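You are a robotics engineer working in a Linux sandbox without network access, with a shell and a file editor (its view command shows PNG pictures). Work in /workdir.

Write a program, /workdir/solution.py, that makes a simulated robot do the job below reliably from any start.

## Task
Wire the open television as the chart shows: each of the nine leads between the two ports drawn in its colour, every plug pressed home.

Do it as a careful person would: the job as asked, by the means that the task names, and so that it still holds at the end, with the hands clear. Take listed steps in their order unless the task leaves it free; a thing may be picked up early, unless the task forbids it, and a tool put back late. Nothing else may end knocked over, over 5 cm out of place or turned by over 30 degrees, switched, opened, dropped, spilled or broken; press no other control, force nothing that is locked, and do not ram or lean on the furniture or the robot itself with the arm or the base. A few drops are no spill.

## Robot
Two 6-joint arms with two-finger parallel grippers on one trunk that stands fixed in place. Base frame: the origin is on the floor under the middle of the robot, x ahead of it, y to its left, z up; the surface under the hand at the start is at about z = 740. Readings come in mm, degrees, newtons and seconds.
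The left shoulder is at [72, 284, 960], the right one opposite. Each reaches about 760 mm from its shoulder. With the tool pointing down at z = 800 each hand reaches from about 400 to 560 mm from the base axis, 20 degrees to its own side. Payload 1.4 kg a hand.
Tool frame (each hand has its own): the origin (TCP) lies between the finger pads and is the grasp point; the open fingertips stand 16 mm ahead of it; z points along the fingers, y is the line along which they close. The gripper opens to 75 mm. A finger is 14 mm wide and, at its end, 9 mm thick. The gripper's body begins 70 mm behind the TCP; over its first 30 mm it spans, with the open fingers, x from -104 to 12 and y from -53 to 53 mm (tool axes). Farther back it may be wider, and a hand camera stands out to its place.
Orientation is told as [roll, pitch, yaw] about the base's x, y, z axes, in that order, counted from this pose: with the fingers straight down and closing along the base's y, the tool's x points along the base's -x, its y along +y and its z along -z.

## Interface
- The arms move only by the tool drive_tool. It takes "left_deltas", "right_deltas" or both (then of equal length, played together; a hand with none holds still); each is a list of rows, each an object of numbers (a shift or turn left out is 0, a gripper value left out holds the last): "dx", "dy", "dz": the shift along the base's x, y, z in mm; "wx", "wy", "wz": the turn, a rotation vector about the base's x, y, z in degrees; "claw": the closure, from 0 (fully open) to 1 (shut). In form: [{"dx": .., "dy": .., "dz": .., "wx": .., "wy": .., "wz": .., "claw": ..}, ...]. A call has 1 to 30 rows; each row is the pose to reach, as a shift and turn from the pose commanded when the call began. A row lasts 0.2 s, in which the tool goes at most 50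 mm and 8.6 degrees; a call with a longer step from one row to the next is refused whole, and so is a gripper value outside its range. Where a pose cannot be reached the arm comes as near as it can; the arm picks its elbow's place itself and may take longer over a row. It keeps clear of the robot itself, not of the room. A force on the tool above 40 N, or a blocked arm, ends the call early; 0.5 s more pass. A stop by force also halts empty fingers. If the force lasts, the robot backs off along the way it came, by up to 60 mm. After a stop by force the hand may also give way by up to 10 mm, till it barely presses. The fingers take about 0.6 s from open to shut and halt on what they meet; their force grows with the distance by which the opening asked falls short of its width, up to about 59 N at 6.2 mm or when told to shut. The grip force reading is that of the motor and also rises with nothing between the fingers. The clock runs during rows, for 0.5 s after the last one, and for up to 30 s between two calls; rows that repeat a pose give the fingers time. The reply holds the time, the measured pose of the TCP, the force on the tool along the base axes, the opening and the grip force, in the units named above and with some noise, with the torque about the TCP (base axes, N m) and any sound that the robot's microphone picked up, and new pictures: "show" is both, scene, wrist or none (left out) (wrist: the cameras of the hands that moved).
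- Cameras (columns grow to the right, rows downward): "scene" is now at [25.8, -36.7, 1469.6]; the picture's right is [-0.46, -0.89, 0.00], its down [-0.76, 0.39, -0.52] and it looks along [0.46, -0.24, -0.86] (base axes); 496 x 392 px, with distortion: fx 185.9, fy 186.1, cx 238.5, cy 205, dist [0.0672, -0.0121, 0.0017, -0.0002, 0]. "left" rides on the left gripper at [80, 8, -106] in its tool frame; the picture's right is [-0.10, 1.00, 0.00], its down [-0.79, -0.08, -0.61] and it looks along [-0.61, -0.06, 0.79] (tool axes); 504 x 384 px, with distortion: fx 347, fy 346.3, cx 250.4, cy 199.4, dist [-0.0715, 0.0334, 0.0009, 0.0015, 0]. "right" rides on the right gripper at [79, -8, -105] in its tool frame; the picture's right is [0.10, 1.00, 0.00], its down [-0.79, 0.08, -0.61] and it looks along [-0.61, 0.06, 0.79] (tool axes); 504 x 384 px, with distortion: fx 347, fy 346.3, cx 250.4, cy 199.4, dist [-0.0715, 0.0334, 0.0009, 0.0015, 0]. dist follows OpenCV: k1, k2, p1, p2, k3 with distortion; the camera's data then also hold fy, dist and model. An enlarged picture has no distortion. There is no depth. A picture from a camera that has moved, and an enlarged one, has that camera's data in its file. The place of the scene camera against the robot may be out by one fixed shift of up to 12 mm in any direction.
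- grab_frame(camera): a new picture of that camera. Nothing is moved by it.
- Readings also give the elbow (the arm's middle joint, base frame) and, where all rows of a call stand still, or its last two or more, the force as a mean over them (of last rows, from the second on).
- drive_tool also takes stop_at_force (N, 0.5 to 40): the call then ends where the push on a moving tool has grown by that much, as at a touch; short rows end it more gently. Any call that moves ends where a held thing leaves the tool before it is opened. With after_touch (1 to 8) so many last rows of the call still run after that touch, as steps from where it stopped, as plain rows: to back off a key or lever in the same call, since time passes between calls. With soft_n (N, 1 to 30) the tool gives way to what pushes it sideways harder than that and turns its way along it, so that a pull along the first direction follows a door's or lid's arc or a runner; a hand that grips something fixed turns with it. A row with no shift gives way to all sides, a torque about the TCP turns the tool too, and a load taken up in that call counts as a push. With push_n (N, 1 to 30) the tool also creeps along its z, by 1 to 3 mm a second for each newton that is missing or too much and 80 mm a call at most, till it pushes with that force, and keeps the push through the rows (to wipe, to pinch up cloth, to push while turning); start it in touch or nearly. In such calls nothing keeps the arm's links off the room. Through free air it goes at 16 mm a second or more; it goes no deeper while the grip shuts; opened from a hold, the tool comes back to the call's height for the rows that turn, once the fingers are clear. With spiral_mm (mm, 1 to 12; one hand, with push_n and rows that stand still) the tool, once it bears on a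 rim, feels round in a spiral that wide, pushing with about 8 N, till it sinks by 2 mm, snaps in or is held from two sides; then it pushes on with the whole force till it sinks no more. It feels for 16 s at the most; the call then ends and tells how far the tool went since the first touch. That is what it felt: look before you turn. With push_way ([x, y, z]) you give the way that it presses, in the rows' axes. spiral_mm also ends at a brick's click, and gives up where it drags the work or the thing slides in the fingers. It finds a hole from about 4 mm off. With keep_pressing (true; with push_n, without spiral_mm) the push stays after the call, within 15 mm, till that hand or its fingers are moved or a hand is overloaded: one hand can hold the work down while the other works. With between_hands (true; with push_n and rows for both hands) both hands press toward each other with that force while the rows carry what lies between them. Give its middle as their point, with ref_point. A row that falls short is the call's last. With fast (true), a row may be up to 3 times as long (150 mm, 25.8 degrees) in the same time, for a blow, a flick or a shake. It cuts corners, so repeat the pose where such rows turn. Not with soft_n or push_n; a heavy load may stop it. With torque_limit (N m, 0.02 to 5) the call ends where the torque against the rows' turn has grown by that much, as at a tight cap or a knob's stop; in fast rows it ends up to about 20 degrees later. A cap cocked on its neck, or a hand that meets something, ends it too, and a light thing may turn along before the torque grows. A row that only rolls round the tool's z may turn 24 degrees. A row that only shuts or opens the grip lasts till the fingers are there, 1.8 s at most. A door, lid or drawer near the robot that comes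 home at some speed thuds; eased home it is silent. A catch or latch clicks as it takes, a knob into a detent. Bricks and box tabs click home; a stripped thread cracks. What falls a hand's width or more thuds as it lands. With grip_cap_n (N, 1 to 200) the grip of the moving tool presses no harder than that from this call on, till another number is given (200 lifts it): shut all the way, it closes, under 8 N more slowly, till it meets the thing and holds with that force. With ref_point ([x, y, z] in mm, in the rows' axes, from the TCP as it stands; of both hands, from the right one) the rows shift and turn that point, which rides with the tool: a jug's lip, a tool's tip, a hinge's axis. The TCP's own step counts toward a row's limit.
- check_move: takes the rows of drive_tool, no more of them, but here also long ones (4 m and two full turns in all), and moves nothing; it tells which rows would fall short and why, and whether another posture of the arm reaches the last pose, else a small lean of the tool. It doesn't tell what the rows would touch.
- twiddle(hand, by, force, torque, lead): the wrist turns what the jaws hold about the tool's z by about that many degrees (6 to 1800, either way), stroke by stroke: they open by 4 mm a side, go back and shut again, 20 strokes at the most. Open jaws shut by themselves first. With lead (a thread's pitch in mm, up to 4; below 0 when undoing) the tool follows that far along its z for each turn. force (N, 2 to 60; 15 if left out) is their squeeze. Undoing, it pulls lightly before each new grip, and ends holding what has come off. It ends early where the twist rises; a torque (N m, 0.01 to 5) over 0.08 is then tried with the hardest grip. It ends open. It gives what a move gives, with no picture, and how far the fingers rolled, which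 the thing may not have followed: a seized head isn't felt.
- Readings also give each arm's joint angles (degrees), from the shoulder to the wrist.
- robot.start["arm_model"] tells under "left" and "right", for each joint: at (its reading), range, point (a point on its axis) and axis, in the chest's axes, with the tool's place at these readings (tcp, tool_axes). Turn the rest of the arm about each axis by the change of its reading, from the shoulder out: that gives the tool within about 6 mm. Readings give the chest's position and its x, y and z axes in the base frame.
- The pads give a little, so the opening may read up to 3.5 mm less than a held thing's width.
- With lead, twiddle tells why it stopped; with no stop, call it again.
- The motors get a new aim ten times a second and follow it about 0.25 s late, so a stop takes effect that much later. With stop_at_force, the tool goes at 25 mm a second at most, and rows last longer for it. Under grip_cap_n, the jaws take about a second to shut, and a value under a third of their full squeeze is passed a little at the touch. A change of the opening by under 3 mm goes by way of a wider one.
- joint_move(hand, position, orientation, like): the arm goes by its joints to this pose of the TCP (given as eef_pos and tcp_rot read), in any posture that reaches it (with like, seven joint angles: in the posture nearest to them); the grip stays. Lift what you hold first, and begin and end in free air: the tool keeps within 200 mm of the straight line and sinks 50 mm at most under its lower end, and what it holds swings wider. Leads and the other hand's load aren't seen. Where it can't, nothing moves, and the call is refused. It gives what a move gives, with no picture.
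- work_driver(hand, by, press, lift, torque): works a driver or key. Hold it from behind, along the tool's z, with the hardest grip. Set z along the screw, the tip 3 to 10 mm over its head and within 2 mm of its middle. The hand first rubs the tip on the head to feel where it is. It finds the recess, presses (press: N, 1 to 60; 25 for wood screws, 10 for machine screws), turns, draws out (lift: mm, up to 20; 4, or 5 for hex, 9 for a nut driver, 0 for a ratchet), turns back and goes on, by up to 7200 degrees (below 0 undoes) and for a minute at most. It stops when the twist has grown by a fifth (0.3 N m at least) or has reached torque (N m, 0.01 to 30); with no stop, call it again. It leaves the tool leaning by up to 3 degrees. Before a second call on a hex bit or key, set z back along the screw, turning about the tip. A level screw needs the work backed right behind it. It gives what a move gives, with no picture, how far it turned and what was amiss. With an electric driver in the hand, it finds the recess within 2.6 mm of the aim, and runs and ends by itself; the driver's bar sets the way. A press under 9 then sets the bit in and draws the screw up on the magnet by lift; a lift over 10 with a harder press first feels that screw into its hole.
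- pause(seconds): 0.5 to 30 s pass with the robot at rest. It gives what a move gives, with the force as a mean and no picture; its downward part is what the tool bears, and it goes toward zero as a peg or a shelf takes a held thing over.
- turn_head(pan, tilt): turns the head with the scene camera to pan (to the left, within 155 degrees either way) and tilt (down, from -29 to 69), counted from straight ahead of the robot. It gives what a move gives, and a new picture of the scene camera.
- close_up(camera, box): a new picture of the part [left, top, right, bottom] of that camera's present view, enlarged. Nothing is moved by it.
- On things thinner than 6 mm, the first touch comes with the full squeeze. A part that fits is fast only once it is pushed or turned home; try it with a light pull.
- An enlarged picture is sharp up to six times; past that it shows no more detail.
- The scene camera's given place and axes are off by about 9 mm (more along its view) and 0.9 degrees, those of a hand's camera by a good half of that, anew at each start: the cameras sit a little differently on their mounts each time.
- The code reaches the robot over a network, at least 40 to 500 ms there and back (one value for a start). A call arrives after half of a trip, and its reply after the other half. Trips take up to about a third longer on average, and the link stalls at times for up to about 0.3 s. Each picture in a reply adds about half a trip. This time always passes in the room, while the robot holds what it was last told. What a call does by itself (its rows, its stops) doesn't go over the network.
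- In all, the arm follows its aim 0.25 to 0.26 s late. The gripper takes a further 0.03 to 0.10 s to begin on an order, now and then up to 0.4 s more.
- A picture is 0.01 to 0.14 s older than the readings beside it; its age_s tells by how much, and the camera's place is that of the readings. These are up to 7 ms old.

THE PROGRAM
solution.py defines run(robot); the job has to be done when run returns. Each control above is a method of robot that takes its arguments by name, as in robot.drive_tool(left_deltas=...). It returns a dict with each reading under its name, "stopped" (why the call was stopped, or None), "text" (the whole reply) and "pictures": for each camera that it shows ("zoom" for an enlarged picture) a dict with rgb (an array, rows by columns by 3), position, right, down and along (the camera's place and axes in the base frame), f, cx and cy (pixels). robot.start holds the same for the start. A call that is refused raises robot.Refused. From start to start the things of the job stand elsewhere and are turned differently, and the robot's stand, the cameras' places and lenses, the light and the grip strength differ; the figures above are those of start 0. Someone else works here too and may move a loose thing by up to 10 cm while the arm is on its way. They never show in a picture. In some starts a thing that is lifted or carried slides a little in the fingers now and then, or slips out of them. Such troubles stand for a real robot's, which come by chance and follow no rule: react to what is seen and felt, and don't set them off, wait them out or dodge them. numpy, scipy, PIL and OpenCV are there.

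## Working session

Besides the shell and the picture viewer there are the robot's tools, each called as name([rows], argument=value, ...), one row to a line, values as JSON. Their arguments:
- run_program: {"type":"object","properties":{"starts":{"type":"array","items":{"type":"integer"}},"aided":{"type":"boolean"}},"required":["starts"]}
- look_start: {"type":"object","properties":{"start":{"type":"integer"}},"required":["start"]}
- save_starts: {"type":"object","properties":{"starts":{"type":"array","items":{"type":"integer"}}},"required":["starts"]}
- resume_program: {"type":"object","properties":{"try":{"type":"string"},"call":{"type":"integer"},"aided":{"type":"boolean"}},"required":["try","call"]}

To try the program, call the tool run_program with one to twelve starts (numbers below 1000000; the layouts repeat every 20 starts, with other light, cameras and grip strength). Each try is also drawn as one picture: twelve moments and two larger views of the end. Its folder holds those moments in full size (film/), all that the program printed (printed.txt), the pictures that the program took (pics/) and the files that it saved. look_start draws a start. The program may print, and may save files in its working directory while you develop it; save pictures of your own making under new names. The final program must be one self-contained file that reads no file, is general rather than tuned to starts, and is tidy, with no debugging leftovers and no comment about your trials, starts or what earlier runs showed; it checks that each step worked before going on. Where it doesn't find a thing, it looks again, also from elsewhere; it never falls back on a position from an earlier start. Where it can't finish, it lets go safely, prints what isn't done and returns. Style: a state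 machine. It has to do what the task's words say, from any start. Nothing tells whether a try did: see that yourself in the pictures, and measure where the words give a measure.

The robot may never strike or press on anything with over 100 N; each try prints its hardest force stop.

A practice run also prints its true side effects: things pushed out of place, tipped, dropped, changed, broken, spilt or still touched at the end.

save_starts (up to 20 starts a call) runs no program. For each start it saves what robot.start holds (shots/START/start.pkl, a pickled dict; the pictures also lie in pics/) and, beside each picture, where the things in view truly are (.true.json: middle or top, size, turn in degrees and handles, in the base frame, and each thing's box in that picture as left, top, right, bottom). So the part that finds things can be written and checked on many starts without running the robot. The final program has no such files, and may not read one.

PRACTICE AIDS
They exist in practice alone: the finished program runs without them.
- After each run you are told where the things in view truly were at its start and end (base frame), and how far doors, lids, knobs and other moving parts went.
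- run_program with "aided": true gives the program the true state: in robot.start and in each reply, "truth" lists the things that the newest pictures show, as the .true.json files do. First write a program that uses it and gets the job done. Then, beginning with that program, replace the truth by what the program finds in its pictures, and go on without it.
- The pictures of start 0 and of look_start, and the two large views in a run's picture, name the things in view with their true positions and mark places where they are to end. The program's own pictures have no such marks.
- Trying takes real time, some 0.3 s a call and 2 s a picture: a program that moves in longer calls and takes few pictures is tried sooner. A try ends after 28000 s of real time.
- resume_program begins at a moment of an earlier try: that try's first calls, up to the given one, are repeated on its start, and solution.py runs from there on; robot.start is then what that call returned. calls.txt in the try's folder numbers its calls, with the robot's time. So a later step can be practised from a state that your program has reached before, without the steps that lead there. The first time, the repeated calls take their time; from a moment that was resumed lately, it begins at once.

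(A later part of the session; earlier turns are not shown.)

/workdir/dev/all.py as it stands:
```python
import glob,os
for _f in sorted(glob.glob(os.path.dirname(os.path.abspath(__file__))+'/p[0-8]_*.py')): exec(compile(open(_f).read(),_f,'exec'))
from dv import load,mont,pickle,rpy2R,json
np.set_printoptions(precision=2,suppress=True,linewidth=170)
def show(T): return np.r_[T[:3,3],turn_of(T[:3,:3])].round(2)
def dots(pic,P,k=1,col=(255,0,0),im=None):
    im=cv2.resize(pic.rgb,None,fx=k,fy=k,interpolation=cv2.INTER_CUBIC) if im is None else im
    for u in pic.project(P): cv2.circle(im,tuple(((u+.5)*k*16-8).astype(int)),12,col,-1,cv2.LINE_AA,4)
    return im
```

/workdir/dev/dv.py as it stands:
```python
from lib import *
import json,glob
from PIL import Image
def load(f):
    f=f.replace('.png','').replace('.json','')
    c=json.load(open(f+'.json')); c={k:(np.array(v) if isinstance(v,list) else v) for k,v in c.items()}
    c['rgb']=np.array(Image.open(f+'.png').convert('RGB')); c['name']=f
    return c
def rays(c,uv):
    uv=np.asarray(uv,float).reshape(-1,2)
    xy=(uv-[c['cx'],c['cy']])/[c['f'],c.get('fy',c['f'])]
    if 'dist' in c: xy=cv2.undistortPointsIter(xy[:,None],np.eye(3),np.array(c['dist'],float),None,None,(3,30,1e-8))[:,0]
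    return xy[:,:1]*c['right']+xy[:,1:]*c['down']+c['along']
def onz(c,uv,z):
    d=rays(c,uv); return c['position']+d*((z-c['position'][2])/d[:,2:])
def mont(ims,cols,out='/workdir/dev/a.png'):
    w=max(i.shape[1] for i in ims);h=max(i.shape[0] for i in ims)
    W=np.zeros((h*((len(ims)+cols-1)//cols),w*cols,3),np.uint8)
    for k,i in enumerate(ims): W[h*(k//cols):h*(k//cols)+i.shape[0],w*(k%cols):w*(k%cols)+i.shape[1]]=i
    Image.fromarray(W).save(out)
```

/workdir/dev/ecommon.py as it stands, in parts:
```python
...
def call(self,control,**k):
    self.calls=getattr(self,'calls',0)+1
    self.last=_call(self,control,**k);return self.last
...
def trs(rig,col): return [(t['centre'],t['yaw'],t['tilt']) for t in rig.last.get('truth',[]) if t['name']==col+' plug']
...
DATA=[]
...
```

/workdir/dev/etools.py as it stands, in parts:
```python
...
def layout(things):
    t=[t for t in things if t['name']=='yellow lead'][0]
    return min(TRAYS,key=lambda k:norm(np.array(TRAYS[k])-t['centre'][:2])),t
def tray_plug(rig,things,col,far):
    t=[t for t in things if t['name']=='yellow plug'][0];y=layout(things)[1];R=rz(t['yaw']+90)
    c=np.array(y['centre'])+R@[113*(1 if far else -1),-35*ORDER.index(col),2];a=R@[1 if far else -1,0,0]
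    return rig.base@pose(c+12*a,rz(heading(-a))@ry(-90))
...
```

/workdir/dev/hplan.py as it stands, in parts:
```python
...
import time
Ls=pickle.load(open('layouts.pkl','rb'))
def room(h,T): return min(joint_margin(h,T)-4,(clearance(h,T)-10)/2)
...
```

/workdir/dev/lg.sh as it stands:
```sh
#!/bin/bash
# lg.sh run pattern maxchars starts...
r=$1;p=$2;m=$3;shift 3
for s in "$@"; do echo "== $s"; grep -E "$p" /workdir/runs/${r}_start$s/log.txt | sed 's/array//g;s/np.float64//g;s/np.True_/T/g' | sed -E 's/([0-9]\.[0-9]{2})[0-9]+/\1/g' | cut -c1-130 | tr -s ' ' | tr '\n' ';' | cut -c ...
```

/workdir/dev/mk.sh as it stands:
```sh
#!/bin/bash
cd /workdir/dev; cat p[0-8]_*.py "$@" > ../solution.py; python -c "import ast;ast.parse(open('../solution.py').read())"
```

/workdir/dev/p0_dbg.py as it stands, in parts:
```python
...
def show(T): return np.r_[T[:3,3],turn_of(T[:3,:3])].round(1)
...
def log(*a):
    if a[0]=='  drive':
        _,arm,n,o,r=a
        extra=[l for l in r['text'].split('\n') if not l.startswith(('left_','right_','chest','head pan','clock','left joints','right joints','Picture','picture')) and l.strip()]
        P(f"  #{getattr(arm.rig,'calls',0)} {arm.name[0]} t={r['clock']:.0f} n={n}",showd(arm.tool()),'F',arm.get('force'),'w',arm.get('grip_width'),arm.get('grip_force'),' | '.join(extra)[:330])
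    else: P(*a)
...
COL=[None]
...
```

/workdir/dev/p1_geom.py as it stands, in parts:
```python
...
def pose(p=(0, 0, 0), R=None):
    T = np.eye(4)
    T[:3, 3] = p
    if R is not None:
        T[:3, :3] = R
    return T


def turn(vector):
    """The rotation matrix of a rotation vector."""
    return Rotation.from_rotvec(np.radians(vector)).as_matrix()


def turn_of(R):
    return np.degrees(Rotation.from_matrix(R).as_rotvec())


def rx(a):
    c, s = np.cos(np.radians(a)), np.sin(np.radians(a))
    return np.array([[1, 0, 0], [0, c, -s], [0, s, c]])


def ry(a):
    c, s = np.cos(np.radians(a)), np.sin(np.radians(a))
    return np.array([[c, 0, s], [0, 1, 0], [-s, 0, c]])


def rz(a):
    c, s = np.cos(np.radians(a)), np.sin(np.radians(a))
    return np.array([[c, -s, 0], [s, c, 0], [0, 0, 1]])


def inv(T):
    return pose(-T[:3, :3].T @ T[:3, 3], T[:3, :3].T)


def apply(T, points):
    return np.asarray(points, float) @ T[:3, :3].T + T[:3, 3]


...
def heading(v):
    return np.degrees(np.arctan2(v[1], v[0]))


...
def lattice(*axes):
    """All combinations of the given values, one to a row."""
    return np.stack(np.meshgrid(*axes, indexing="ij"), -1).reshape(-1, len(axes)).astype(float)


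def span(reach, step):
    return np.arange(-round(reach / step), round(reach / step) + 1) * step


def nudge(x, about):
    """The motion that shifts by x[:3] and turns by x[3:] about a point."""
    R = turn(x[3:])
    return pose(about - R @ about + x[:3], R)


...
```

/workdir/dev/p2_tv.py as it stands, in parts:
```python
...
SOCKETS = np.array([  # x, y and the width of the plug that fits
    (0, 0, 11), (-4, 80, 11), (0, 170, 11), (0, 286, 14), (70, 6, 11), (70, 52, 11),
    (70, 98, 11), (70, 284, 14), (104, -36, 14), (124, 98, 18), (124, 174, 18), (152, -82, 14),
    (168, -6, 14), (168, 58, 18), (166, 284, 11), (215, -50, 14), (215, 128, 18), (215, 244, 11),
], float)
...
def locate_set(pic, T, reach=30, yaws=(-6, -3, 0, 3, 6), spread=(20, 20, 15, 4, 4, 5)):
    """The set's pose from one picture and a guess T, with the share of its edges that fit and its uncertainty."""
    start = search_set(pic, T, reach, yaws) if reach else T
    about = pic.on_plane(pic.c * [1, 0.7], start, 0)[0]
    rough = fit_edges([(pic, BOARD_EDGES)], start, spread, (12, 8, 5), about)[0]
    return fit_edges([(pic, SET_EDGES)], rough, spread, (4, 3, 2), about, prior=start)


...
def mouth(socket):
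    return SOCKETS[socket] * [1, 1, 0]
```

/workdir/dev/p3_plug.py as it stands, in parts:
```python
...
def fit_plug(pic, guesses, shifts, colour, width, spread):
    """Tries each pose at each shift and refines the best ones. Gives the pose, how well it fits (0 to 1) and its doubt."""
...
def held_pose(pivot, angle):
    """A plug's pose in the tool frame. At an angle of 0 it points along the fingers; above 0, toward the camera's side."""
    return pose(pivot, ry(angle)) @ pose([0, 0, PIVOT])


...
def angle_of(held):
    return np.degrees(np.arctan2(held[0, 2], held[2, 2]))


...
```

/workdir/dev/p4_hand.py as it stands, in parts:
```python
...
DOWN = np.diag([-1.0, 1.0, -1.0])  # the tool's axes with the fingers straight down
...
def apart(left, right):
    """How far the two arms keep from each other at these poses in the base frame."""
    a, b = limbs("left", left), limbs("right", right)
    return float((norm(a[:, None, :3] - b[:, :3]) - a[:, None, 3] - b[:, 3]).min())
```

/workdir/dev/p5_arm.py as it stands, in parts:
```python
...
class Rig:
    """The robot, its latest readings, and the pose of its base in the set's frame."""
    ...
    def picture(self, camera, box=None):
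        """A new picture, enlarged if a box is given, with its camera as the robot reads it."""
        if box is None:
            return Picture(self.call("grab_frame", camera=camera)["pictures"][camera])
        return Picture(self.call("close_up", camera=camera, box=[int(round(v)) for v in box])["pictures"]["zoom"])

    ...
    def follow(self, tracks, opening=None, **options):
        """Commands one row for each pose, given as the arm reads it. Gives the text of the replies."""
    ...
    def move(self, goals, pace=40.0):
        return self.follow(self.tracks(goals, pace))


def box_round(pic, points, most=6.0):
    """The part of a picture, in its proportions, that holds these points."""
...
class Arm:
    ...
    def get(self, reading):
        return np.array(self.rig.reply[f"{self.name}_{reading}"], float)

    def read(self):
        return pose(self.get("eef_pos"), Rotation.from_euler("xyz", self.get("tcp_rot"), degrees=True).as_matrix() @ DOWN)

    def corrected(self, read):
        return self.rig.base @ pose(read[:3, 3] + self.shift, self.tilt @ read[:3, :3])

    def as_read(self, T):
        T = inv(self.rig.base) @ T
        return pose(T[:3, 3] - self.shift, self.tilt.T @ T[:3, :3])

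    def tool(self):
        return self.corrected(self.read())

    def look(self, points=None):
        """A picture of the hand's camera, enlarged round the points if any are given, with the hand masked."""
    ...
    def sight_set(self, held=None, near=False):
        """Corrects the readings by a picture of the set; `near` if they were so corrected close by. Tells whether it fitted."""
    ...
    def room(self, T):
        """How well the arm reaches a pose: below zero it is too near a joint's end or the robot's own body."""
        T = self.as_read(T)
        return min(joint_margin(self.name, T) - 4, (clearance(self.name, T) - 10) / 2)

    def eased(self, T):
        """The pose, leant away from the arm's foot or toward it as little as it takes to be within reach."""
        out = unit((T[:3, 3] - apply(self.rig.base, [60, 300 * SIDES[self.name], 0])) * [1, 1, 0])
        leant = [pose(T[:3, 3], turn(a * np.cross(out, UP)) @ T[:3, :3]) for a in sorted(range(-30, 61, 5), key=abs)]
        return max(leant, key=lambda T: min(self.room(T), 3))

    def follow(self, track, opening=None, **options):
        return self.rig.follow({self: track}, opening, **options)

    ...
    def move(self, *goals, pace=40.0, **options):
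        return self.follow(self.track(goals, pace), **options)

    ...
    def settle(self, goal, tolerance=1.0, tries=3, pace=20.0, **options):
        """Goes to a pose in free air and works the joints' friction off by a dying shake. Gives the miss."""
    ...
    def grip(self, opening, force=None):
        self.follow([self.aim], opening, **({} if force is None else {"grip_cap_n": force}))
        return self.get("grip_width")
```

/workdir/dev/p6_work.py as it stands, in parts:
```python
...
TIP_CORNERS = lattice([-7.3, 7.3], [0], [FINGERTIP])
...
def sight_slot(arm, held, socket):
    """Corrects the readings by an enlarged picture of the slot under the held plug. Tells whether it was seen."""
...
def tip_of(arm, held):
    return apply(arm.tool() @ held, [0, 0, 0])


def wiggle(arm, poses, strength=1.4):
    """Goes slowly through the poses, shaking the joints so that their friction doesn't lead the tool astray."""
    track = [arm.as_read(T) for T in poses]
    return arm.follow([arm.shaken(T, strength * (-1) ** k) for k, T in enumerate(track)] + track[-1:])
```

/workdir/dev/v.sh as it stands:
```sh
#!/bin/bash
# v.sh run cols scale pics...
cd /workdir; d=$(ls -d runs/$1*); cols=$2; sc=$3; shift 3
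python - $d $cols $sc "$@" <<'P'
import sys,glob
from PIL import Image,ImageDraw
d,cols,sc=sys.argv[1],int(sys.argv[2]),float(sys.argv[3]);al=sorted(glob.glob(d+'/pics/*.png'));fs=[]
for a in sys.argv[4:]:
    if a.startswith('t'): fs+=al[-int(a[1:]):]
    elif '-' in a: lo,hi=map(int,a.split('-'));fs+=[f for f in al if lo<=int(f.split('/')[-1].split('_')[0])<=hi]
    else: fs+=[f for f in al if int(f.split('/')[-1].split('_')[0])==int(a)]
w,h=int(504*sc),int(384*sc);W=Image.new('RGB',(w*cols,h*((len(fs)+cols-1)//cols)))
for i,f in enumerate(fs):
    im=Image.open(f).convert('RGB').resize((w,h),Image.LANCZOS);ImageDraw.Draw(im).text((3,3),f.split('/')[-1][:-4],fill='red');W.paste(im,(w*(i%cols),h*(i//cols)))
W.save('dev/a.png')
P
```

```bash
cd /workdir/dev; cat > e26.py <<'E'
def lean_of(T): return np.degrees(np.arctan2(-T[0,2],-T[2,2]))
def ori(yaw,tilt,roll=0): return rz(yaw)@rx(roll)@ry(tilt)@DOWN
def stash(arm,pic,tag,col,w,P,**k):
    DATA.append(dict(n=arm.rig.calls,tag=tag,col=col,w=w,P=P,T=pic.T,tool=arm.tool(),rgb=pic.rgb,f=pic.f,c=pic.c,mask=pic.mask,base=arm.rig.base,truth=trs(arm.rig,col),opening=float(arm.get('grip_width')),**k));pickle.dump(DATA,open('data.pkl','wb'))
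def overview(rig,p,r=170):
    rig.camera.T=rig.camera.T
    rig.picture('scene',box_round(rig.camera,apply(inv(rig.base),p+lattice([-r,r],[-r,r],[0]))))
def trl(rig,col): return [(apply(rig.base,c).round().astype(int).tolist(),y,t) for c,y,t in trs(rig,col)]
def pick_tongue(B,P,col,w):
    def G(P,lean): 
        R=rz(heading(P[:3,2]))@ry(lean)@DOWN;T=pose(apply(P,[0,0,0.3])-R@[0,0,12.5],R)
        return pose([0,0,P[2,3]-4.5-apply(T,TIP_CORNERS)[:,2].min()])@T
    lean=max((0,-5,-10,-15,-20),key=lambda l:min(B.room(G(P,l)),B.room(pose([0,0,50])@G(P,l)),2));log('pick lean',lean,B.room(G(P,lean)))
    B.move(B.eased(pose([0,0,120])@G(P,lean)),pose([0,0,50])@G(P,lean),opening=60)
    for h,reach in ((50,30),(18,6),(10,3)):
        pic=B.look(apply(P,lattice([0],[-reach-12,reach+12],[-24-reach,reach])))
        Gs=[pose(P[:3,3],rz(a)@P[:3,:3]) for a in (-6,0,6)]
        P,sh,d=fit_plug(pic,Gs,lattice(span(reach,1.5),span(reach,1.5),[-8,0,8] if h>20 else [0]),col,w,(10,10,10,3,3,3))
        P=pose(P[:3,3],rz(heading(-P[:3,2]))@ry(-90));stash(B,pic,'lying',col,w,P)
        log('plug',P[:3,3],heading(P[:3,2]),round(sh,2))
        if h>10: B.settle(pose([0,0,18 if h>20 else 10])@G(P,lean),1.5,2,opening=w+12)
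    wiggle(B,[pose([0,0,z])@G(P,lean) for z in (7,4,2,0,-2,-4,-5,-5)],1.0)
    borne=B.read()[2,3]-B.aim[2,3];log('borne',borne,B.get('force'))
    wiggle(B,[pose([0,0,max(borne-1,0)-5])@G(P,lean)]*4,1.0)
    width=float(B.grip(0,200));T=B.tool();H=inv(T)@P;log('GRIP',width,w,'H',show(H),'floor',apply(T,TIP_CORNERS)[:,2].min(),P[2,3]-4.5)
    stash(B,B.look(apply(P,lattice([0],[-18,18],[-30,8]))),'picked',col,w,P)
    return (pose([H[0,3],0,12.0],ry(angle_of(H))),P) if width>4 else (None,P)
SPOT=np.array([0,-50,-13.5]);YAW=-60
def stand(rig,B,H,P):
    at=lambda rear,yaw,e:pose(rear,ori(yaw,e-90))@pose([0,0,24.2])@inv(H)
    y0=heading(P[:3,2]);u0=rz(y0)@[1,0,0];other=P[:3,3]-250*u0;u=rz(YAW)@[1,0,0]
    goals=[pose([0,0,20])@B.tool()]+[at(other+r*u0+[0,0,h],y0,0) for r,h in ((205,60),(175,120),(120,185),(70,235),(60,275))]+[at(SPOT+55*u+[0,0,250],YAW,0)]
    goals=[B.eased(G) for G in goals];log('lift room',[round(B.room(G)) for G in goals]);B.move(*goals,pace=25)
    B.sight_set();B.settle(at(SPOT+55*u+[0,0,228],YAW,0),2,2);log('dangle',trl(rig,COL[0]),'rear',apply(B.tool()@H,[0,0,-24.2]));overview(rig,SPOT+60*u+[0,0,80])
    for way in (((55,195,0),(75,178,0)),((105,150,0),(130,110,10),(145,65,25),(153,35,35))):
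        goals=[at(SPOT+r*u+[0,0,h],YAW,e) for r,h,e in way];log('stand room',[round(B.room(G)) for G in goals]);B.move(*goals,pace=10)
        log('standing',trl(rig,COL[0]),'rear',apply(B.tool()@H,[0,0,-24.2]))
    overview(rig,SPOT+60*u+[0,0,30])
def take(A,P,angle,col,w,tag,first):
    H=held_pose(np.array([0,0,12.5]),angle)@pose([0,0,1.0])
    for back,reach in first:
        A.settle(P@inv(H)@pose([0,0,-back]),1.5,2,opening=50 if back>10 else w+20)
        if tag=='stand' and back>20: A.sight_set()
        pic=A.look(apply(P,lattice([0],[-reach-13,reach+13],[-24-reach,reach])))
        Gs=[P@nudge(np.array([0,0,0,0,a,b],float),np.array([0,0,-12.])) for a in ((-12,0,12) if tag=='stand' and back>20 else (0,)) for b in (-8,0,8)]
        shifts=lattice(span(reach,1.2),span(reach,1.2),[0])
        if tag!='stand': shifts=lattice(span(reach,1.2),span(reach,1.2),[-10,0,10] if back>20 else [0])@pic.T[:3,:3].T
        Q,sh,d=fit_plug(pic,Gs,shifts,col,w,(6,6,6,4,6,4) )
        log('take',tag,back,'moved',show(inv(P)@Q),round(sh,2),d,trl(A.rig,col));stash(A,pic,tag,col,w,Q,guess=P)
        P=Q
        if tag=='stand':
            ray=P[:3,3]-pic.eye;k=(SPOT[2]+0.3-P[2,3])/ray[2];log('   floor says',ray*k);
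    A.settle(P@inv(H),1.0,2,pace=5)
    pic=A.look(apply(P,lattice([0],[-18,18],[-28,6])));Q,sh,d=fit_plug(pic,[P],lattice(span(3,.6),span(3,.6),[0])@pic.T[:3,:3].T,col,w,(3,3,3,2,3,2));stash(A,pic,tag+'0',col,w,Q,guess=P)
    log('take last',show(inv(P)@Q),round(sh,2));H=inv(A.tool())@Q
    width=float(A.grip(0,200));log('TAKEN',tag,width,w,'H',show(H),trl(A.rig,col))
    H=pose(H[:3,3]*[1,0,1],ry(angle_of(H)));stash(A,A.look(apply(Q,lattice([0],[-18,18],[-28,6]))),'held',col,w,A.tool()@H)
    return H if width>5 else None
def put(A,H,sock,col,w):
    S=mouth(sock);G=pose(S,DOWN)@inv(H);log('put room',A.room(G),'angle',angle_of(H))
    A.move(pose([0,0,14])@G);A.sight_set(H)
    A.settle(pose([0,0,6])@G,1.5,2);A.sight_set(H,near=True);A.settle(pose([0,0,3])@G,0.8,3);sight_slot(A,H,sock)
    stash(A,A.look(S+lattice([-14,14],[-15,15],[0,16])),'hover',col,w,A.tool()@H,sock=sock);log('hover',tip_of(A,H)-S,trl(A.rig,col))
    e=(tip_of(A,H)-S)*[1,1,0];top=pose(-0.8*e)@A.corrected(A.aim)
    t=wiggle(A,[pose([0,0,-z])@top for z in np.arange(1,11)]);A.sight_set(H,near=True)
    log('down',tip_of(A,H)-S,'snap' in t,trl(A.rig,col));stash(A,A.look(S+lattice([-14,14],[-15,15],[0,16])),'down',col,w,A.tool()@H,sock=sock)
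    if 'snap' not in t:
        t=A.follow([A.aim]*3,push_n=12,spiral_mm=4,push_way=[0,0,-1]);A.aim=A.read();A.sight_set(H,near=True)
        log('spiral',tip_of(A,H)-S,'snap' in t,trl(A.rig,col));stash(A,A.look(S+lattice([-14,14],[-15,15],[0,16])),'spiral',col,w,A.tool()@H,sock=sock)
    log('PUT',col,sock,'snap' in t)
    T=A.tool();wiggle(A,[pose([0,0,-1])@T]*4);A.grip(w+16);T=A.tool();A.move(T@pose([0,0,-25]),A.eased(pose([0,0,60])@T@pose([0,0,-25])),pace=20)
    log('left',trl(A.rig,col))
    return 'snap' in t
def meeting(A,B,HB,sock,angle):
    HA=held_pose(np.array([0,0,12.5]),angle)@pose([0,0,1.0]);best=(-99,)
    for yaw,tilt,roll in lattice([-90,-75,-60,-45,-30],[-15,-25,-35,-45,-55],[-45,-30,-15,0,15]):
        P=pose(mouth(sock)+rz(yaw)@[85,0,80],ori(yaw,tilt,roll))
        m=min(A.room(P@inv(HA)),A.room(P@inv(HA)@pose([0,0,-45])),B.room(P@inv(HB)),6)-abs(roll)/10-abs(tilt+30)/20-abs(yaw+60)/40
        if m>best[0]: best=(m,yaw,tilt,roll,P)
    log('meeting',best[:4]);return best[4]
def run(robot):
    rig=Rig(robot);A,B=rig.arms['left'],rig.arms['right'];things=robot.start['truth']
    A.move(pose([300,250,1000],DOWN),pose([100,580,1000],DOWN));B.move(pose([100,-600,1000],DOWN))
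    rig.call('turn_head',pan=-5,tilt=62);pic=rig.camera=rig.picture('scene')
    T,share,d=locate_set(pic,pose([270,-20,788]),reach=120,yaws=span(12,3),spread=(20,20,4,1,1,5));log('set',show(T),share);rig.base=inv(T)
    for col,s1,s2 in (('white',10,9),('yellow',1,5)):
        COL[0]=col;w=SOCKETS[s1,2];B.move(B.eased(pose([100,-150,180],DOWN)),B.eased(pose([80,-70,140],DOWN)),opening=70);B.sight_set()
        HB,P=pick_tongue(B,tray_plug(rig,things,col,True),col,w)
        if HB is None: log('MISSED');continue
        stand(rig,B,HB,P)
        P1=pose(SPOT,ori(YAW,6));angle=18 if SOCKETS[s1,0]>30 else 8
        A.move(A.eased(pose([40,150,180],DOWN)),A.eased(pose(SPOT+[-10,40,130],ori(YAW,-10))),opening=60);A.sight_set()
        HA=take(A,P1,angle,col,w,'stand',((50,25),(20,5),(8,3)))
        if HA is None: log('MISSED');return
        overview(rig,SPOT+[0,-60,30])
        M=meeting(A,B,HB,s1,25);wait=pose(rz(YAW)@[45,0,0]+[0,-20,0])@M@inv(HB);G=pose(mouth(s1),DOWN)@inv(HA)
        up=pose([0,0,75]);log('wait room',B.room(wait),'apart',apart(A.as_read(G),B.as_read(wait)))
        mid=lambda a,b:pose((a[:3,3]+b[:3,3])/2,turn(turn_of(b[:3,:3]@a[:3,:3].T)/2)@a[:3,:3])
        a0,b0,a1,b1=up@A.tool(),up@B.tool(),pose([0,0,55])@G,pose([0,0,15])@wait
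        rig.move({A:[a0,mid(a0,a1),a1,pose([0,0,25])@G],B:[b0,mid(b0,b1),b1,wait]},pace=20);overview(rig,mouth(s1)+[30,-50,40])
        if not put(A,HA,s1,col,w): log('FAILED 1')
        H=held_pose(np.array([0,0,12.5]),25)
        A.move(A.eased(M@inv(H)@pose([0,0,-90])),opening=60);A.sight_set()
        B.move(M@inv(HB),pace=15);B.sight_set();B.settle(M@inv(HB),2,1);M=B.tool()@HB;overview(rig,M[:3,3],120)
        HA=take(A,M,25,col,w,'hand',((45,18),(20,5),(8,3)));B.look();overview(rig,M[:3,3],120)
        if HA is None: log('MISSED');return
        B.grip(40);T=B.tool();B.move(T@pose([0,0,-30]),B.eased(T@pose([0,0,-90])),pace=15);B.move(B.eased(pose([100,-220,180],DOWN)))
        G=pose(mouth(s2),DOWN)@inv(HA);A.move(mid(A.tool(),pose([0,0,70])@G),pose([0,0,45])@G,pace=20)
        put(A,HA,s2,col,w);A.move(A.eased(pose([40,150,180],DOWN)),pose(apply(rig.base,[100,580,1000]),DOWN));overview(rig,np.array([100,100,0]),200);log('RESULT',trl(rig,col))
E
./mk.sh ecommon.py etools.py e26.py
```

```text
(no output)
```

run_program(starts=[0,9,11], aided=true)

```text
start 0: the program ran to its end; ended at 73 s after 37 calls; force stops 0; side effects: tw white b is still touched; picture: runs/036_start0/film.png
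truly, at the start (base frame, mm): yellow lead middle [388.0, -165.0, 746.0]; yellow plug middle [275.0, -165.0, 748.0], turned -90.0 degrees; yellow plug middle [501.0, -165.0, 748.0], turned -90.0 degrees; blue lead middle [388.0, -200.0, 746.0]; blue plug middle [275.0, -200.0, 748.0], turned -90.0 degrees; blue plug middle [501.0, -200.0, 748.0], turned -90.0 degrees; brown lead middle [388.0, -235.0, 746.0]; brown plug middle [275.0, -235.0, 748.0], turned -90.0 degrees; brown plug middle [501.0, -235.0, 748.0], turned -90.0 degrees; green lead middle [388.0, -270.0, 746.0]; green plug middle [275.0, -270.0, 748.0], turned -90.0 degrees; green plug middle [501.0, -270.0, 748.0], turned -90.0 degrees; white lead middle [388.0, -305.0, 746.0]; white plug middle [275.0, -305.0, 748.0], turned -90.0 degrees; white plug middle [501.0, -305.0, 748.0], turned -90.0 degrees; pink lead middle [388.0, -340.0, 746.0]
truly, at the end (base frame, mm): yellow lead middle [388.0, -165.0, 746.0]; yellow plug middle [275.0, -165.0, 748.0], turned -90.0 degrees; yellow plug middle [501.0, -165.0, 748.0], turned -90.0 degrees; blue lead middle [388.0, -200.0, 746.0]; blue plug middle [275.0, -200.0, 748.0], turned -90.0 degrees; blue plug middle [501.0, -200.0, 748.0], turned -90.0 degrees; brown lead middle [388.0, -235.0, 746.0]; brown plug middle [275.0, -235.0, 748.0], turned -90.0 degrees; brown plug middle [501.0, -235.0, 748.0], turned -90.0 degrees; green lead middle [388.0, -270.0, 746.0]; green plug middle [275.0, -270.0, 748.0], turned -90.0 degrees; green plug middle [501.0, -270.0, 748.0], turned -90.0 degrees; white lead middle [273.0, -126.0, 795.0]; white plug middle [206.0, -51.0, 748.0], turned -136.0 degrees; white plug middle [338.0, -210.0, 801.0], turned -150.0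 degrees; pink lead middle [388.0, -340.0, 746.0]

start 9: the program ran to its end; ended at 62 s after 36 calls; force stops 0; side effects: tw white b is still touched; picture: runs/036_start9/film.png
truly, at the start (base frame, mm): yellow lead middle [338.0, -165.0, 746.0]; yellow plug middle [225.0, -165.0, 748.0], turned -90.0 degrees; yellow plug middle [451.0, -165.0, 748.0], turned -90.0 degrees; blue lead middle [338.0, -200.0, 746.0]; blue plug middle [225.0, -200.0, 748.0], turned -90.0 degrees; blue plug middle [451.0, -200.0, 748.0], turned -90.0 degrees; brown lead middle [338.0, -235.0, 746.0]; brown plug middle [225.0, -235.0, 748.0], turned -90.0 degrees; brown plug middle [451.0, -235.0, 748.0], turned -90.0 degrees; green lead middle [338.0, -270.0, 746.0]; green plug middle [225.0, -270.0, 748.0], turned -90.0 degrees; green plug middle [451.0, -270.0, 748.0], turned -90.0 degrees; white lead middle [338.0, -305.0, 746.0]; white plug middle [225.0, -305.0, 748.0], turned -90.0 degrees; white plug middle [451.0, -305.0, 748.0], turned -90.0 degrees; pink lead middle [338.0, -340.0, 746.0]
truly, at the end (base frame, mm): yellow lead middle [338.0, -165.0, 746.0]; yellow plug middle [225.0, -165.0, 748.0], turned -90.0 degrees; yellow plug middle [451.0, -165.0, 748.0], turned -90.0 degrees; blue lead middle [338.0, -200.0, 746.0]; blue plug middle [225.0, -200.0, 748.0], turned -90.0 degrees; blue plug middle [451.0, -200.0, 748.0], turned -90.0 degrees; brown lead middle [338.0, -235.0, 746.0]; brown plug middle [225.0, -235.0, 748.0], turned -90.0 degrees; brown plug middle [451.0, -235.0, 748.0], turned -90.0 degrees; green lead middle [338.0, -270.0, 746.0]; green plug middle [225.0, -270.0, 748.0], turned -90.0 degrees; green plug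 middle [451.0, -270.0, 748.0], turned -90.0 degrees; white lead middle [226.0, -130.0, 794.0]; white plug middle [149.0, -62.0, 748.0], turned -128.0 degrees; white plug middle [296.0, -208.0, 801.0], turned -147.0 degrees; pink lead middle [338.0, -340.0, 746.0]

start 11: the program ran to its end; ended at 82 s after 36 calls; force stops 0; side effects: tw white b is still touched; picture: runs/036_start11/film.png
truly, at the start (base frame, mm): yellow lead middle [401.0, -225.0, 746.0]; yellow plug middle [289.0, -212.0, 748.0], turned -97.0 degrees; yellow plug middle [513.0, -239.0, 748.0], turned -97.0 degrees; blue lead middle [397.0, -260.0, 746.0]; blue plug middle [284.0, -246.0, 748.0], turned -97.0 degrees; blue plug middle [509.0, -274.0, 748.0], turned -97.0 degrees; brown lead middle [392.0, -295.0, 746.0]; brown plug middle [280.0, -281.0, 748.0], turned -97.0 degrees; brown plug middle [505.0, -308.0, 748.0], turned -97.0 degrees; green lead middle [388.0, -329.0, 746.0]; green plug middle [276.0, -316.0, 748.0], turned -97.0 degrees; green plug middle [500.0, -343.0, 748.0], turned -97.0 degrees; white lead middle [384.0, -364.0, 746.0]; white plug middle [272.0, -351.0, 748.0], turned -97.0 degrees; white plug middle [496.0, -378.0, 748.0], turned -97.0 degrees; pink lead middle [380.0, -399.0, 746.0]
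truly, at the end (base frame, mm): yellow lead middle [401.0, -225.0, 746.0]; yellow plug middle [289.0, -212.0, 748.0], turned -97.0 degrees; yellow plug middle [513.0, -239.0, 748.0], turned -97.0 degrees; blue lead middle [397.0, -260.0, 746.0]; blue plug middle [285.0, -247.0, 748.0], turned -97.0 degrees; blue plug middle [509.0, -274.0, 748.0], turned -97.0 degrees; brown lead middle [392.0, -295.0, 746.0]; brown plug middle [280.0, -281.0, 748.0], turned -97.0 degrees; brown plug middle [505.0, -308.0, 748.0], turned -97.0 degrees; green lead middle [388.0, -330.0, 746.0]; green plug middle [276.0, -316.0, 748.0], turned -97.0 degrees; green plug middle [500.0, -343.0, 748.0], turned -97.0 degrees; white lead middle [316.0, -157.0, 792.0]; white plug middle [240.0, -89.0, 747.0], turned -127.0 degrees; white plug middle [384.0, -239.0, 798.0], turned -151.0 degrees; pink lead middle [380.0, -399.0, 746.0]
```

```bash
cd /workdir/dev; grep -v '^  #' ../runs/036_start0/log.txt | cut -c1-220; ./lg.sh 036 'GRIP|dangle|standing' 900 9 11; ls ../runs/036_start0/pics | grep png | tr '\n' ' '; ./v.sh 036_start0 4 0.7 t12
```

```text
set [233.7  -9.2 802.5   0.9   1.    1.6] 0.6406333337590544
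sight 20 [ 19.   10.6 -12.1  -3.1   1.5   0.2] 0.96 [0.2 0.2 0.5 0.1 0.2 0.1]
pick lean 0 22.04863667884554
plug [ 250.9 -290.6  -32.6] -0.7644531600631039 0.83
plug [ 251.8 -291.1  -32. ] -0.5774172929241872 0.82
plug [ 252.3 -292.5  -31.3] -0.9429332638382258 0.87
borne 4.323418186149752 [-1.1  0.6  0.1]
GRIP 13.4 18.0 H [   1.4   -0.3   11.5 -127.    -0.2  127.6] floor -35.7638886917842 -35.769484237895206
lift room [24, 22, 16, 10, 8, 5, 5]
sight 20 [-3.   5.1 -0.2 -0.1 -0.1 -0.5] 0.97 [1.2 0.3 3.3 1.2 1.1 0.3]
dangle [([17, -67, 8], -146.0, 1), ([46, -117, 202], -149.0, 88)] rear [ 28.  -97.8 214.5]
stand room [8, 12]
standing [([13, -60, -12], -147.0, 24), ([55, -132, 155], -149.0, 88)] rear [  37.3 -112.7  166.8]
stand room [18, 26, 30, 29]
standing [([-28, -41, -54], -136.0, 53), ([98, -203, 3], -150.0, 55)] rear [  76.2 -182.6   21. ]
sight 20 [ 20.6  -0.5 -12.3   1.    4.    2.8] 0.92 [0.2 0.3 0.7 0.3 0.2 0.1]
sight 20 [ 2.5  0.8  2.7 -0.5  0.2  0.5] 0.91 [0.2 0.3 0.5 0.2 0.2 0.1]
take stand 50 moved [ -1.4  -3.5  -3.9   1.2 -15.8   1.6] 0.33 [0.7 0.1 1.3 0.5 0.7 1. ] [([-28, -41, -54], -136.0, 53), ([98, -203, 3], -150.0, 55)]
   floor says [ 1.1 -2.4 -3.4]
take stand 20 moved [-1.9 -7.   0.1  2.2 -1.2 -7.2] 0.3 [0.8 0.2 0.8 0.4 1.  0.8] [([-28, -42, -54], -136.0, 53), ([99, -203, 3], -150.0, 55)]
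   floor says [ 2.  -5.  -3.8]
take stand 8 moved [-2.5 -2.1  1.4 -0.3 -4.5  7.5] 0.23 [0.9 0.1 1.  0.6 0.9 0.9] [([-28, -42, -54], -136.0, 53), ([99, -203, 3], -150.0, 55)]
   floor says [ 2.3 -4.2 -3. ]
take last [-2.  -3.  -0.6  0.4 -0.2  0.3] 0.24
TAKEN stand 0.1 18.0 H [ 4.  -5.1 37.1  1.2 14.4  6.1] [([-28, -42, -54], -136.0, 53), ([99, -203, 3], -150.0, 55)]
MISSED
== 9
GRIP 13.6 18.0 H [ 1.8 0.3 12.8 127. 0.1 -127.5] floor -51.86 -53.11;dangle [([-13, -44, 39], -145.0, 1), ([28, -107, 229], -148.0, 91)] rear [ 28.1 -97.8 214.4];standing [([-17, -39, 20], -146.0, 17), ([38, -124, 183], -148.0, 91)] rear [ 38.3 -114.3 167.4];standing [([-72, -42, -19], -127.0, 57), ([72, -192, 29], -148.0, 56)] rear [ 74.8 -181.7 22.7];

== 11
GRIP 13.7 18.0 H [ 0.5 0.1 11.6 -126.9 -0.1 127.5] floor -39.83 -39.92;dangle [([-8, -57, 16], -147.0, 1), ([25, -112, 210], -149.0, 89)] rear [ 27.4 -97.6 214. ];standing [([-11, -52, -5], -148.0, 18), ([36, -127, 163], -150.0, 89)] rear [ 38. -113.6 167.5];standing [([-69, -50, -47], -127.0, 59), ([74, -199, 6], -151.0, 56)] rear [ 77.3 -182.6 22.9];

000_left.png 000_right.png 000_scene.png 004_scene.png 005_scene.png 007_right.png 010_zoom.png 013_zoom.png 015_zoom.png 020_zoom.png 023_right.png 025_zoom.png 029_zoom.png 032_left.png 036_left.png 037_zoom.png 039_zoom.png 042_zoom.png 044_zoom.png 046_zoom.png 
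```

View /workdir/dev/a.png

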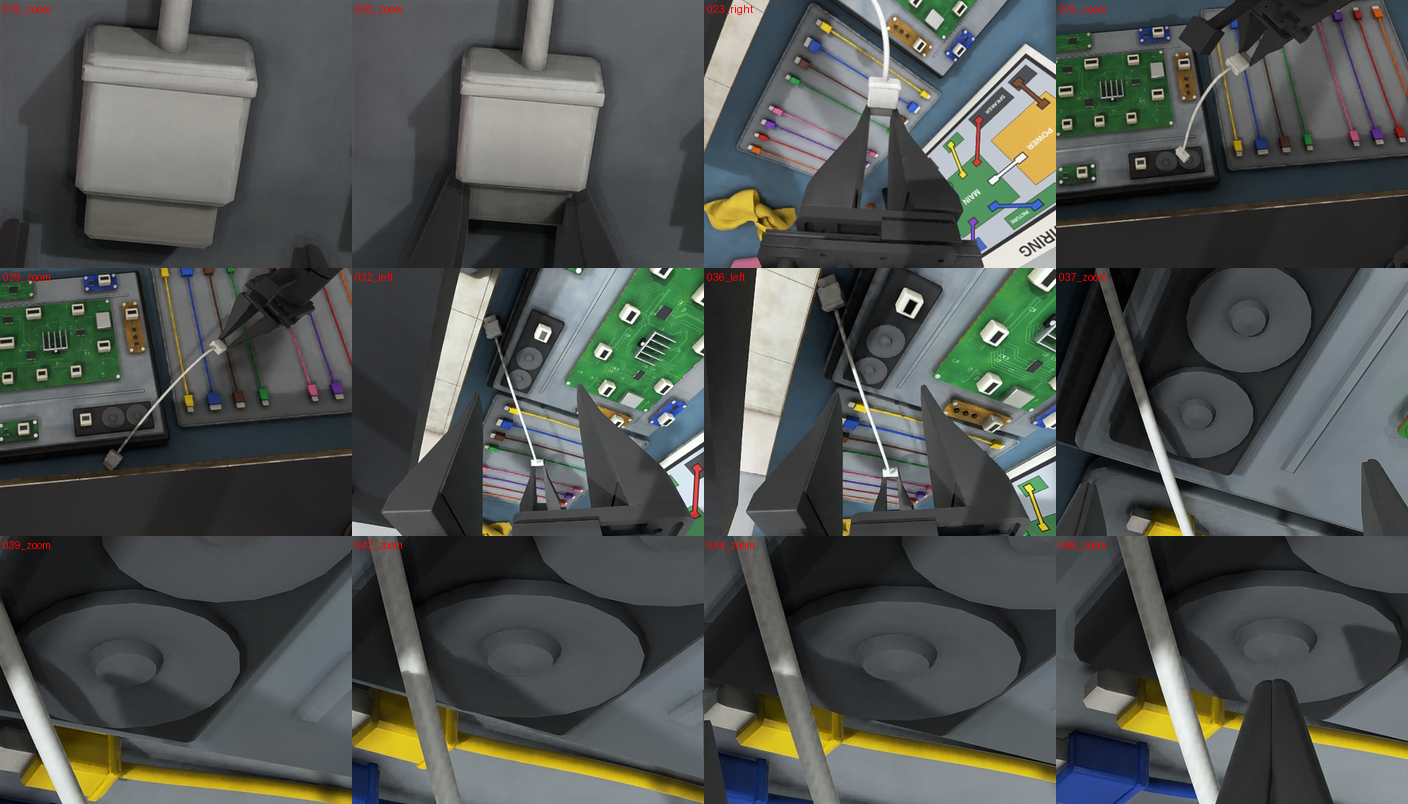

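```bash
cd /workdir/dev; python - <<'E'
from all import *
Ls=pickle.load(open('layouts.pkl','rb'))
t={k:[round(float(v),1) for v in show(Ls[k][0])[[0,1,5]]] for k in Ls}
s=open('etools.py').read()
s+=f"SETS={t}\ndef true_set(things):\n    x,y,a=SETS[layout(things)[0]];return pose([x,y,789],rz(a))\n"
open('etools.py','w').write(s)
s=open('e26.py').read()
s=s.replace("def trl(rig,col): return [(apply(rig.base,c)","def trl(rig,col): return [(apply(inv(true_set(rig.robot.start['truth'])),c)")
s=s.replace("SPOT=np.array([0,-50,-13.5]);YAW=-60","SPOT=np.array([72,-56.5,-18.0]);YAW=-60")
a=s.index("    y0=heading(P[:3,2]);u0");b=s.index("    overview(rig,SPOT+60*u+[0,0,30])")
s=s[:a]+'''    y0=heading(P[:3,2]);u0=rz(y0)@[1,0,0];other=P[:3,3]-250*u0;u=rz(-90)@[1,0,0];land=SPOT+14*u
    def over(p,r,h,e): return max((at(p+rz(y)@[r,0,h],y,e) for y in range(-90,-40,5)),key=lambda T:min(B.room(T),2))
    goals=[pose([0,0,20])@B.tool()]+[at(other+r*u0+[0,0,h],y0,0) for r,h in ((205,60),(175,120),(120,185),(70,235),(60,275))]+[over(land,53,240,15)]
    goals=[B.eased(G) for G in goals];log('lift room',[round(B.room(G)) for G in goals]);B.move(*goals,pace=25)
    B.sight_set();B.settle(over(land,53,220,15),2,2);log('dangle',trl(rig,COL[0]),'rear',apply(B.tool()@H,[0,0,-24.2]));overview(rig,SPOT+60*u+[0,0,80])
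    for p,way in ((land,((53,195,15),(70,180,15))),(SPOT,((110,150,15),(135,110,20),(148,65,30),(155,35,35)))):
        goals=[over(p,r,h,e) for r,h,e in way];log('stand room',[(round(B.room(G)),round(heading(-G[:3,0]))) for G in goals]);B.move(*goals,pace=10)
        log('standing',trl(rig,COL[0]),'rear',apply(B.tool()@H,[0,0,-24.2]))
'''+s[b:]
s=s.replace("P1=pose(SPOT,ori(YAW,6));angle=18 if SOCKETS[s1,0]>30 else 8","P1=pose(SPOT,ori(-90,8));angle=min((a for a in range(18 if SOCKETS[s1,0]>30 else 8,45,2) if A.room(pose(SPOT+[0,0,17],ori(-90,8-a))@pose([0,0,-62]))>0 and A.room(pose(SPOT+[0,0,17],ori(-90,8-a))@pose([0,0,-12]))>0),default=45);log('angle',angle)")
s=s.replace("ori(YAW,-10))),opening=60)","ori(-90,-10))),opening=60)")
open('e26.py','w').write(s)
E
./mk.sh ecommon.py etools.py e26.py
```

```text
(no output)
```

run_program(starts=[0,9,11], aided=true)

```text
start 0: the program ran to its end; ended at 370 s after 202 calls; force stops 0; side effects: none; picture: runs/037_start0/film.png
truly, at the start (base frame, mm): yellow lead middle [388.0, -165.0, 746.0]; yellow plug middle [275.0, -165.0, 748.0], turned -90.0 degrees; yellow plug middle [501.0, -165.0, 748.0], turned -90.0 degrees; blue lead middle [388.0, -200.0, 746.0]; blue plug middle [275.0, -200.0, 748.0], turned -90.0 degrees; blue plug middle [501.0, -200.0, 748.0], turned -90.0 degrees; brown lead middle [388.0, -235.0, 746.0]; brown plug middle [275.0, -235.0, 748.0], turned -90.0 degrees; brown plug middle [501.0, -235.0, 748.0], turned -90.0 degrees; green lead middle [388.0, -270.0, 746.0]; green plug middle [275.0, -270.0, 748.0], turned -90.0 degrees; green plug middle [501.0, -270.0, 748.0], turned -90.0 degrees; white lead middle [388.0, -305.0, 746.0]; white plug middle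 [275.0, -305.0, 748.0], turned -90.0 degrees; white plug middle [501.0, -305.0, 748.0], turned -90.0 degrees; pink lead middle [388.0, -340.0, 746.0]
truly, at the end (base frame, mm): yellow lead middle [242.0, 54.0, 777.0]; yellow plug middle [323.0, 33.0, 792.0], turned -90.0 degrees; blue lead middle [388.0, -200.0, 746.0]; blue plug middle [275.0, -200.0, 748.0], turned -90.0 degrees; blue plug middle [501.0, -199.0, 748.0], turned -90.0 degrees; brown lead middle [388.0, -235.0, 746.0]; brown plug middle [275.0, -235.0, 748.0], turned -90.0 degrees; brown plug middle [501.0, -235.0, 748.0], turned -90.0 degrees; green lead middle [388.0, -270.0, 746.0]; green plug middle [275.0, -270.0, 748.0], turned -90.0 degrees; white lead middle [329.0, 140.0, 816.0]; white plug middle [353.0, 173.0, 781.0], turned -102.0 degrees; white plug middle [376.0, 80.0, 793.0], turned -88.0 degrees; pink lead middle [388.0, -339.0, 746.0]; pink plug middle [275.0, -339.0, 748.0], turned -90.0 degrees; pink plug middle [501.0, -339.0, 748.0], turned -90.0 degrees

start 9: the program ran to its end; ended at 77 s after 38 calls; force stops 0; side effects: tw set is still touched; tw white b is still touched; tw white lead is still touched; picture: runs/037_start9/film.png
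truly, at the start (base frame, mm): yellow lead middle [338.0, -165.0, 746.0]; yellow plug middle [225.0, -165.0, 748.0], turned -90.0 degrees; yellow plug middle [451.0, -165.0, 748.0], turned -90.0 degrees; blue lead middle [338.0, -200.0, 746.0]; blue plug middle [225.0, -200.0, 748.0], turned -90.0 degrees; blue plug middle [451.0, -200.0, 748.0], turned -90.0 degrees; brown lead middle [338.0, -235.0, 746.0]; brown plug middle [225.0, -235.0, 748.0], turned -90.0 degrees; brown plug middle [451.0, -235.0, 748.0], turned -90.0 degrees; green lead middle [338.0, -270.0, 746.0]; green plug middle [225.0, -270.0, 748.0], turned -90.0 degrees; green plug middle [451.0, -270.0, 748.0], turned -90.0 degrees; white lead middle [338.0, -305.0, 746.0]; white plug middle [225.0, -305.0, 748.0], turned -90.0 degrees; white plug middle [451.0, -305.0, 748.0], turned -90.0 degrees; pink lead middle [338.0, -340.0, 746.0]
truly, at the end (base frame, mm): yellow lead middle [338.0, -165.0, 746.0]; yellow plug middle [225.0, -165.0, 748.0], turned -90.0 degrees; yellow plug middle [451.0, -165.0, 748.0], turned -90.0 degrees; blue lead middle [338.0, -200.0, 746.0]; blue plug middle [225.0, -200.0, 748.0], turned -90.0 degrees; blue plug middle [451.0, -200.0, 748.0], turned -90.0 degrees; brown lead middle [338.0, -235.0, 746.0]; brown plug middle [225.0, -235.0, 748.0], turned -90.0 degrees; brown plug middle [451.0, -235.0, 748.0], turned -90.0 degrees; green lead middle [338.0, -270.0, 746.0]; green plug middle [225.0, -270.0, 748.0], turned -90.0 degrees; green plug middle [451.0, -270.0, 748.0], turned -90.0 degrees; white lead middle [311.0, -140.0, 804.0]; white plug middle [287.0, -79.0, 777.0], turned -81.0 degrees; white plug middle [288.0, -236.0, 797.0], turned -177.0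 degrees; pink lead middle [338.0, -340.0, 746.0]

start 11: the program ran to its end; ended at 444 s after 205 calls; force stops 1, the hardest at 40 N; side effects: none; picture: runs/037_start11/film.png
truly, at the start (base frame, mm): yellow lead middle [401.0, -225.0, 746.0]; yellow plug middle [289.0, -212.0, 748.0], turned -97.0 degrees; yellow plug middle [513.0, -239.0, 748.0], turned -97.0 degrees; blue lead middle [397.0, -260.0, 746.0]; blue plug middle [284.0, -246.0, 748.0], turned -97.0 degrees; blue plug middle [509.0, -274.0, 748.0], turned -97.0 degrees; brown lead middle [392.0, -295.0, 746.0]; brown plug middle [280.0, -281.0, 748.0], turned -97.0 degrees; brown plug middle [505.0, -308.0, 748.0], turned -97.0 degrees; green lead middle [388.0, -329.0, 746.0]; green plug middle [276.0, -316.0, 748.0], turned -97.0 degrees; green plug middle [500.0, -343.0, 748.0], turned -97.0 degrees; white lead middle [384.0, -364.0, 746.0]; white plug middle [272.0, -351.0, 748.0], turned -97.0 degrees; white plug middle [496.0, -378.0, 748.0], turned -97.0 degrees; pink lead middle [380.0, -399.0, 746.0]
truly, at the end (base frame, mm): yellow lead middle [333.0, 58.0, 802.0]; yellow plug middle [325.0, 55.0, 777.0], turned -61.0 degrees; yellow plug middle [373.0, 3.0, 792.0], turned -90.0 degrees; blue lead middle [397.0, -260.0, 746.0]; blue plug middle [285.0, -246.0, 748.0], turned -97.0 degrees; blue plug middle [509.0, -274.0, 748.0], turned -97.0 degrees; brown lead middle [392.0, -295.0, 746.0]; brown plug middle [280.0, -281.0, 748.0], turned -97.0 degrees; brown plug middle [505.0, -308.0, 748.0], turned -97.0 degrees; green lead middle [388.0, -330.0, 746.0]; green plug middle [276.0, -316.0, 748.0], turned -97.0 degrees; green plug middle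 [500.0, -343.0, 748.0], turned -97.0 degrees; white lead middle [332.0, 127.0, 792.0]; white plug middle [391.0, 142.0, 784.0], turned -110.0 degrees; white plug middle [370.0, 75.0, 783.0], turned 77.0 degrees; pink lead middle [380.0, -399.0, 746.0]
```

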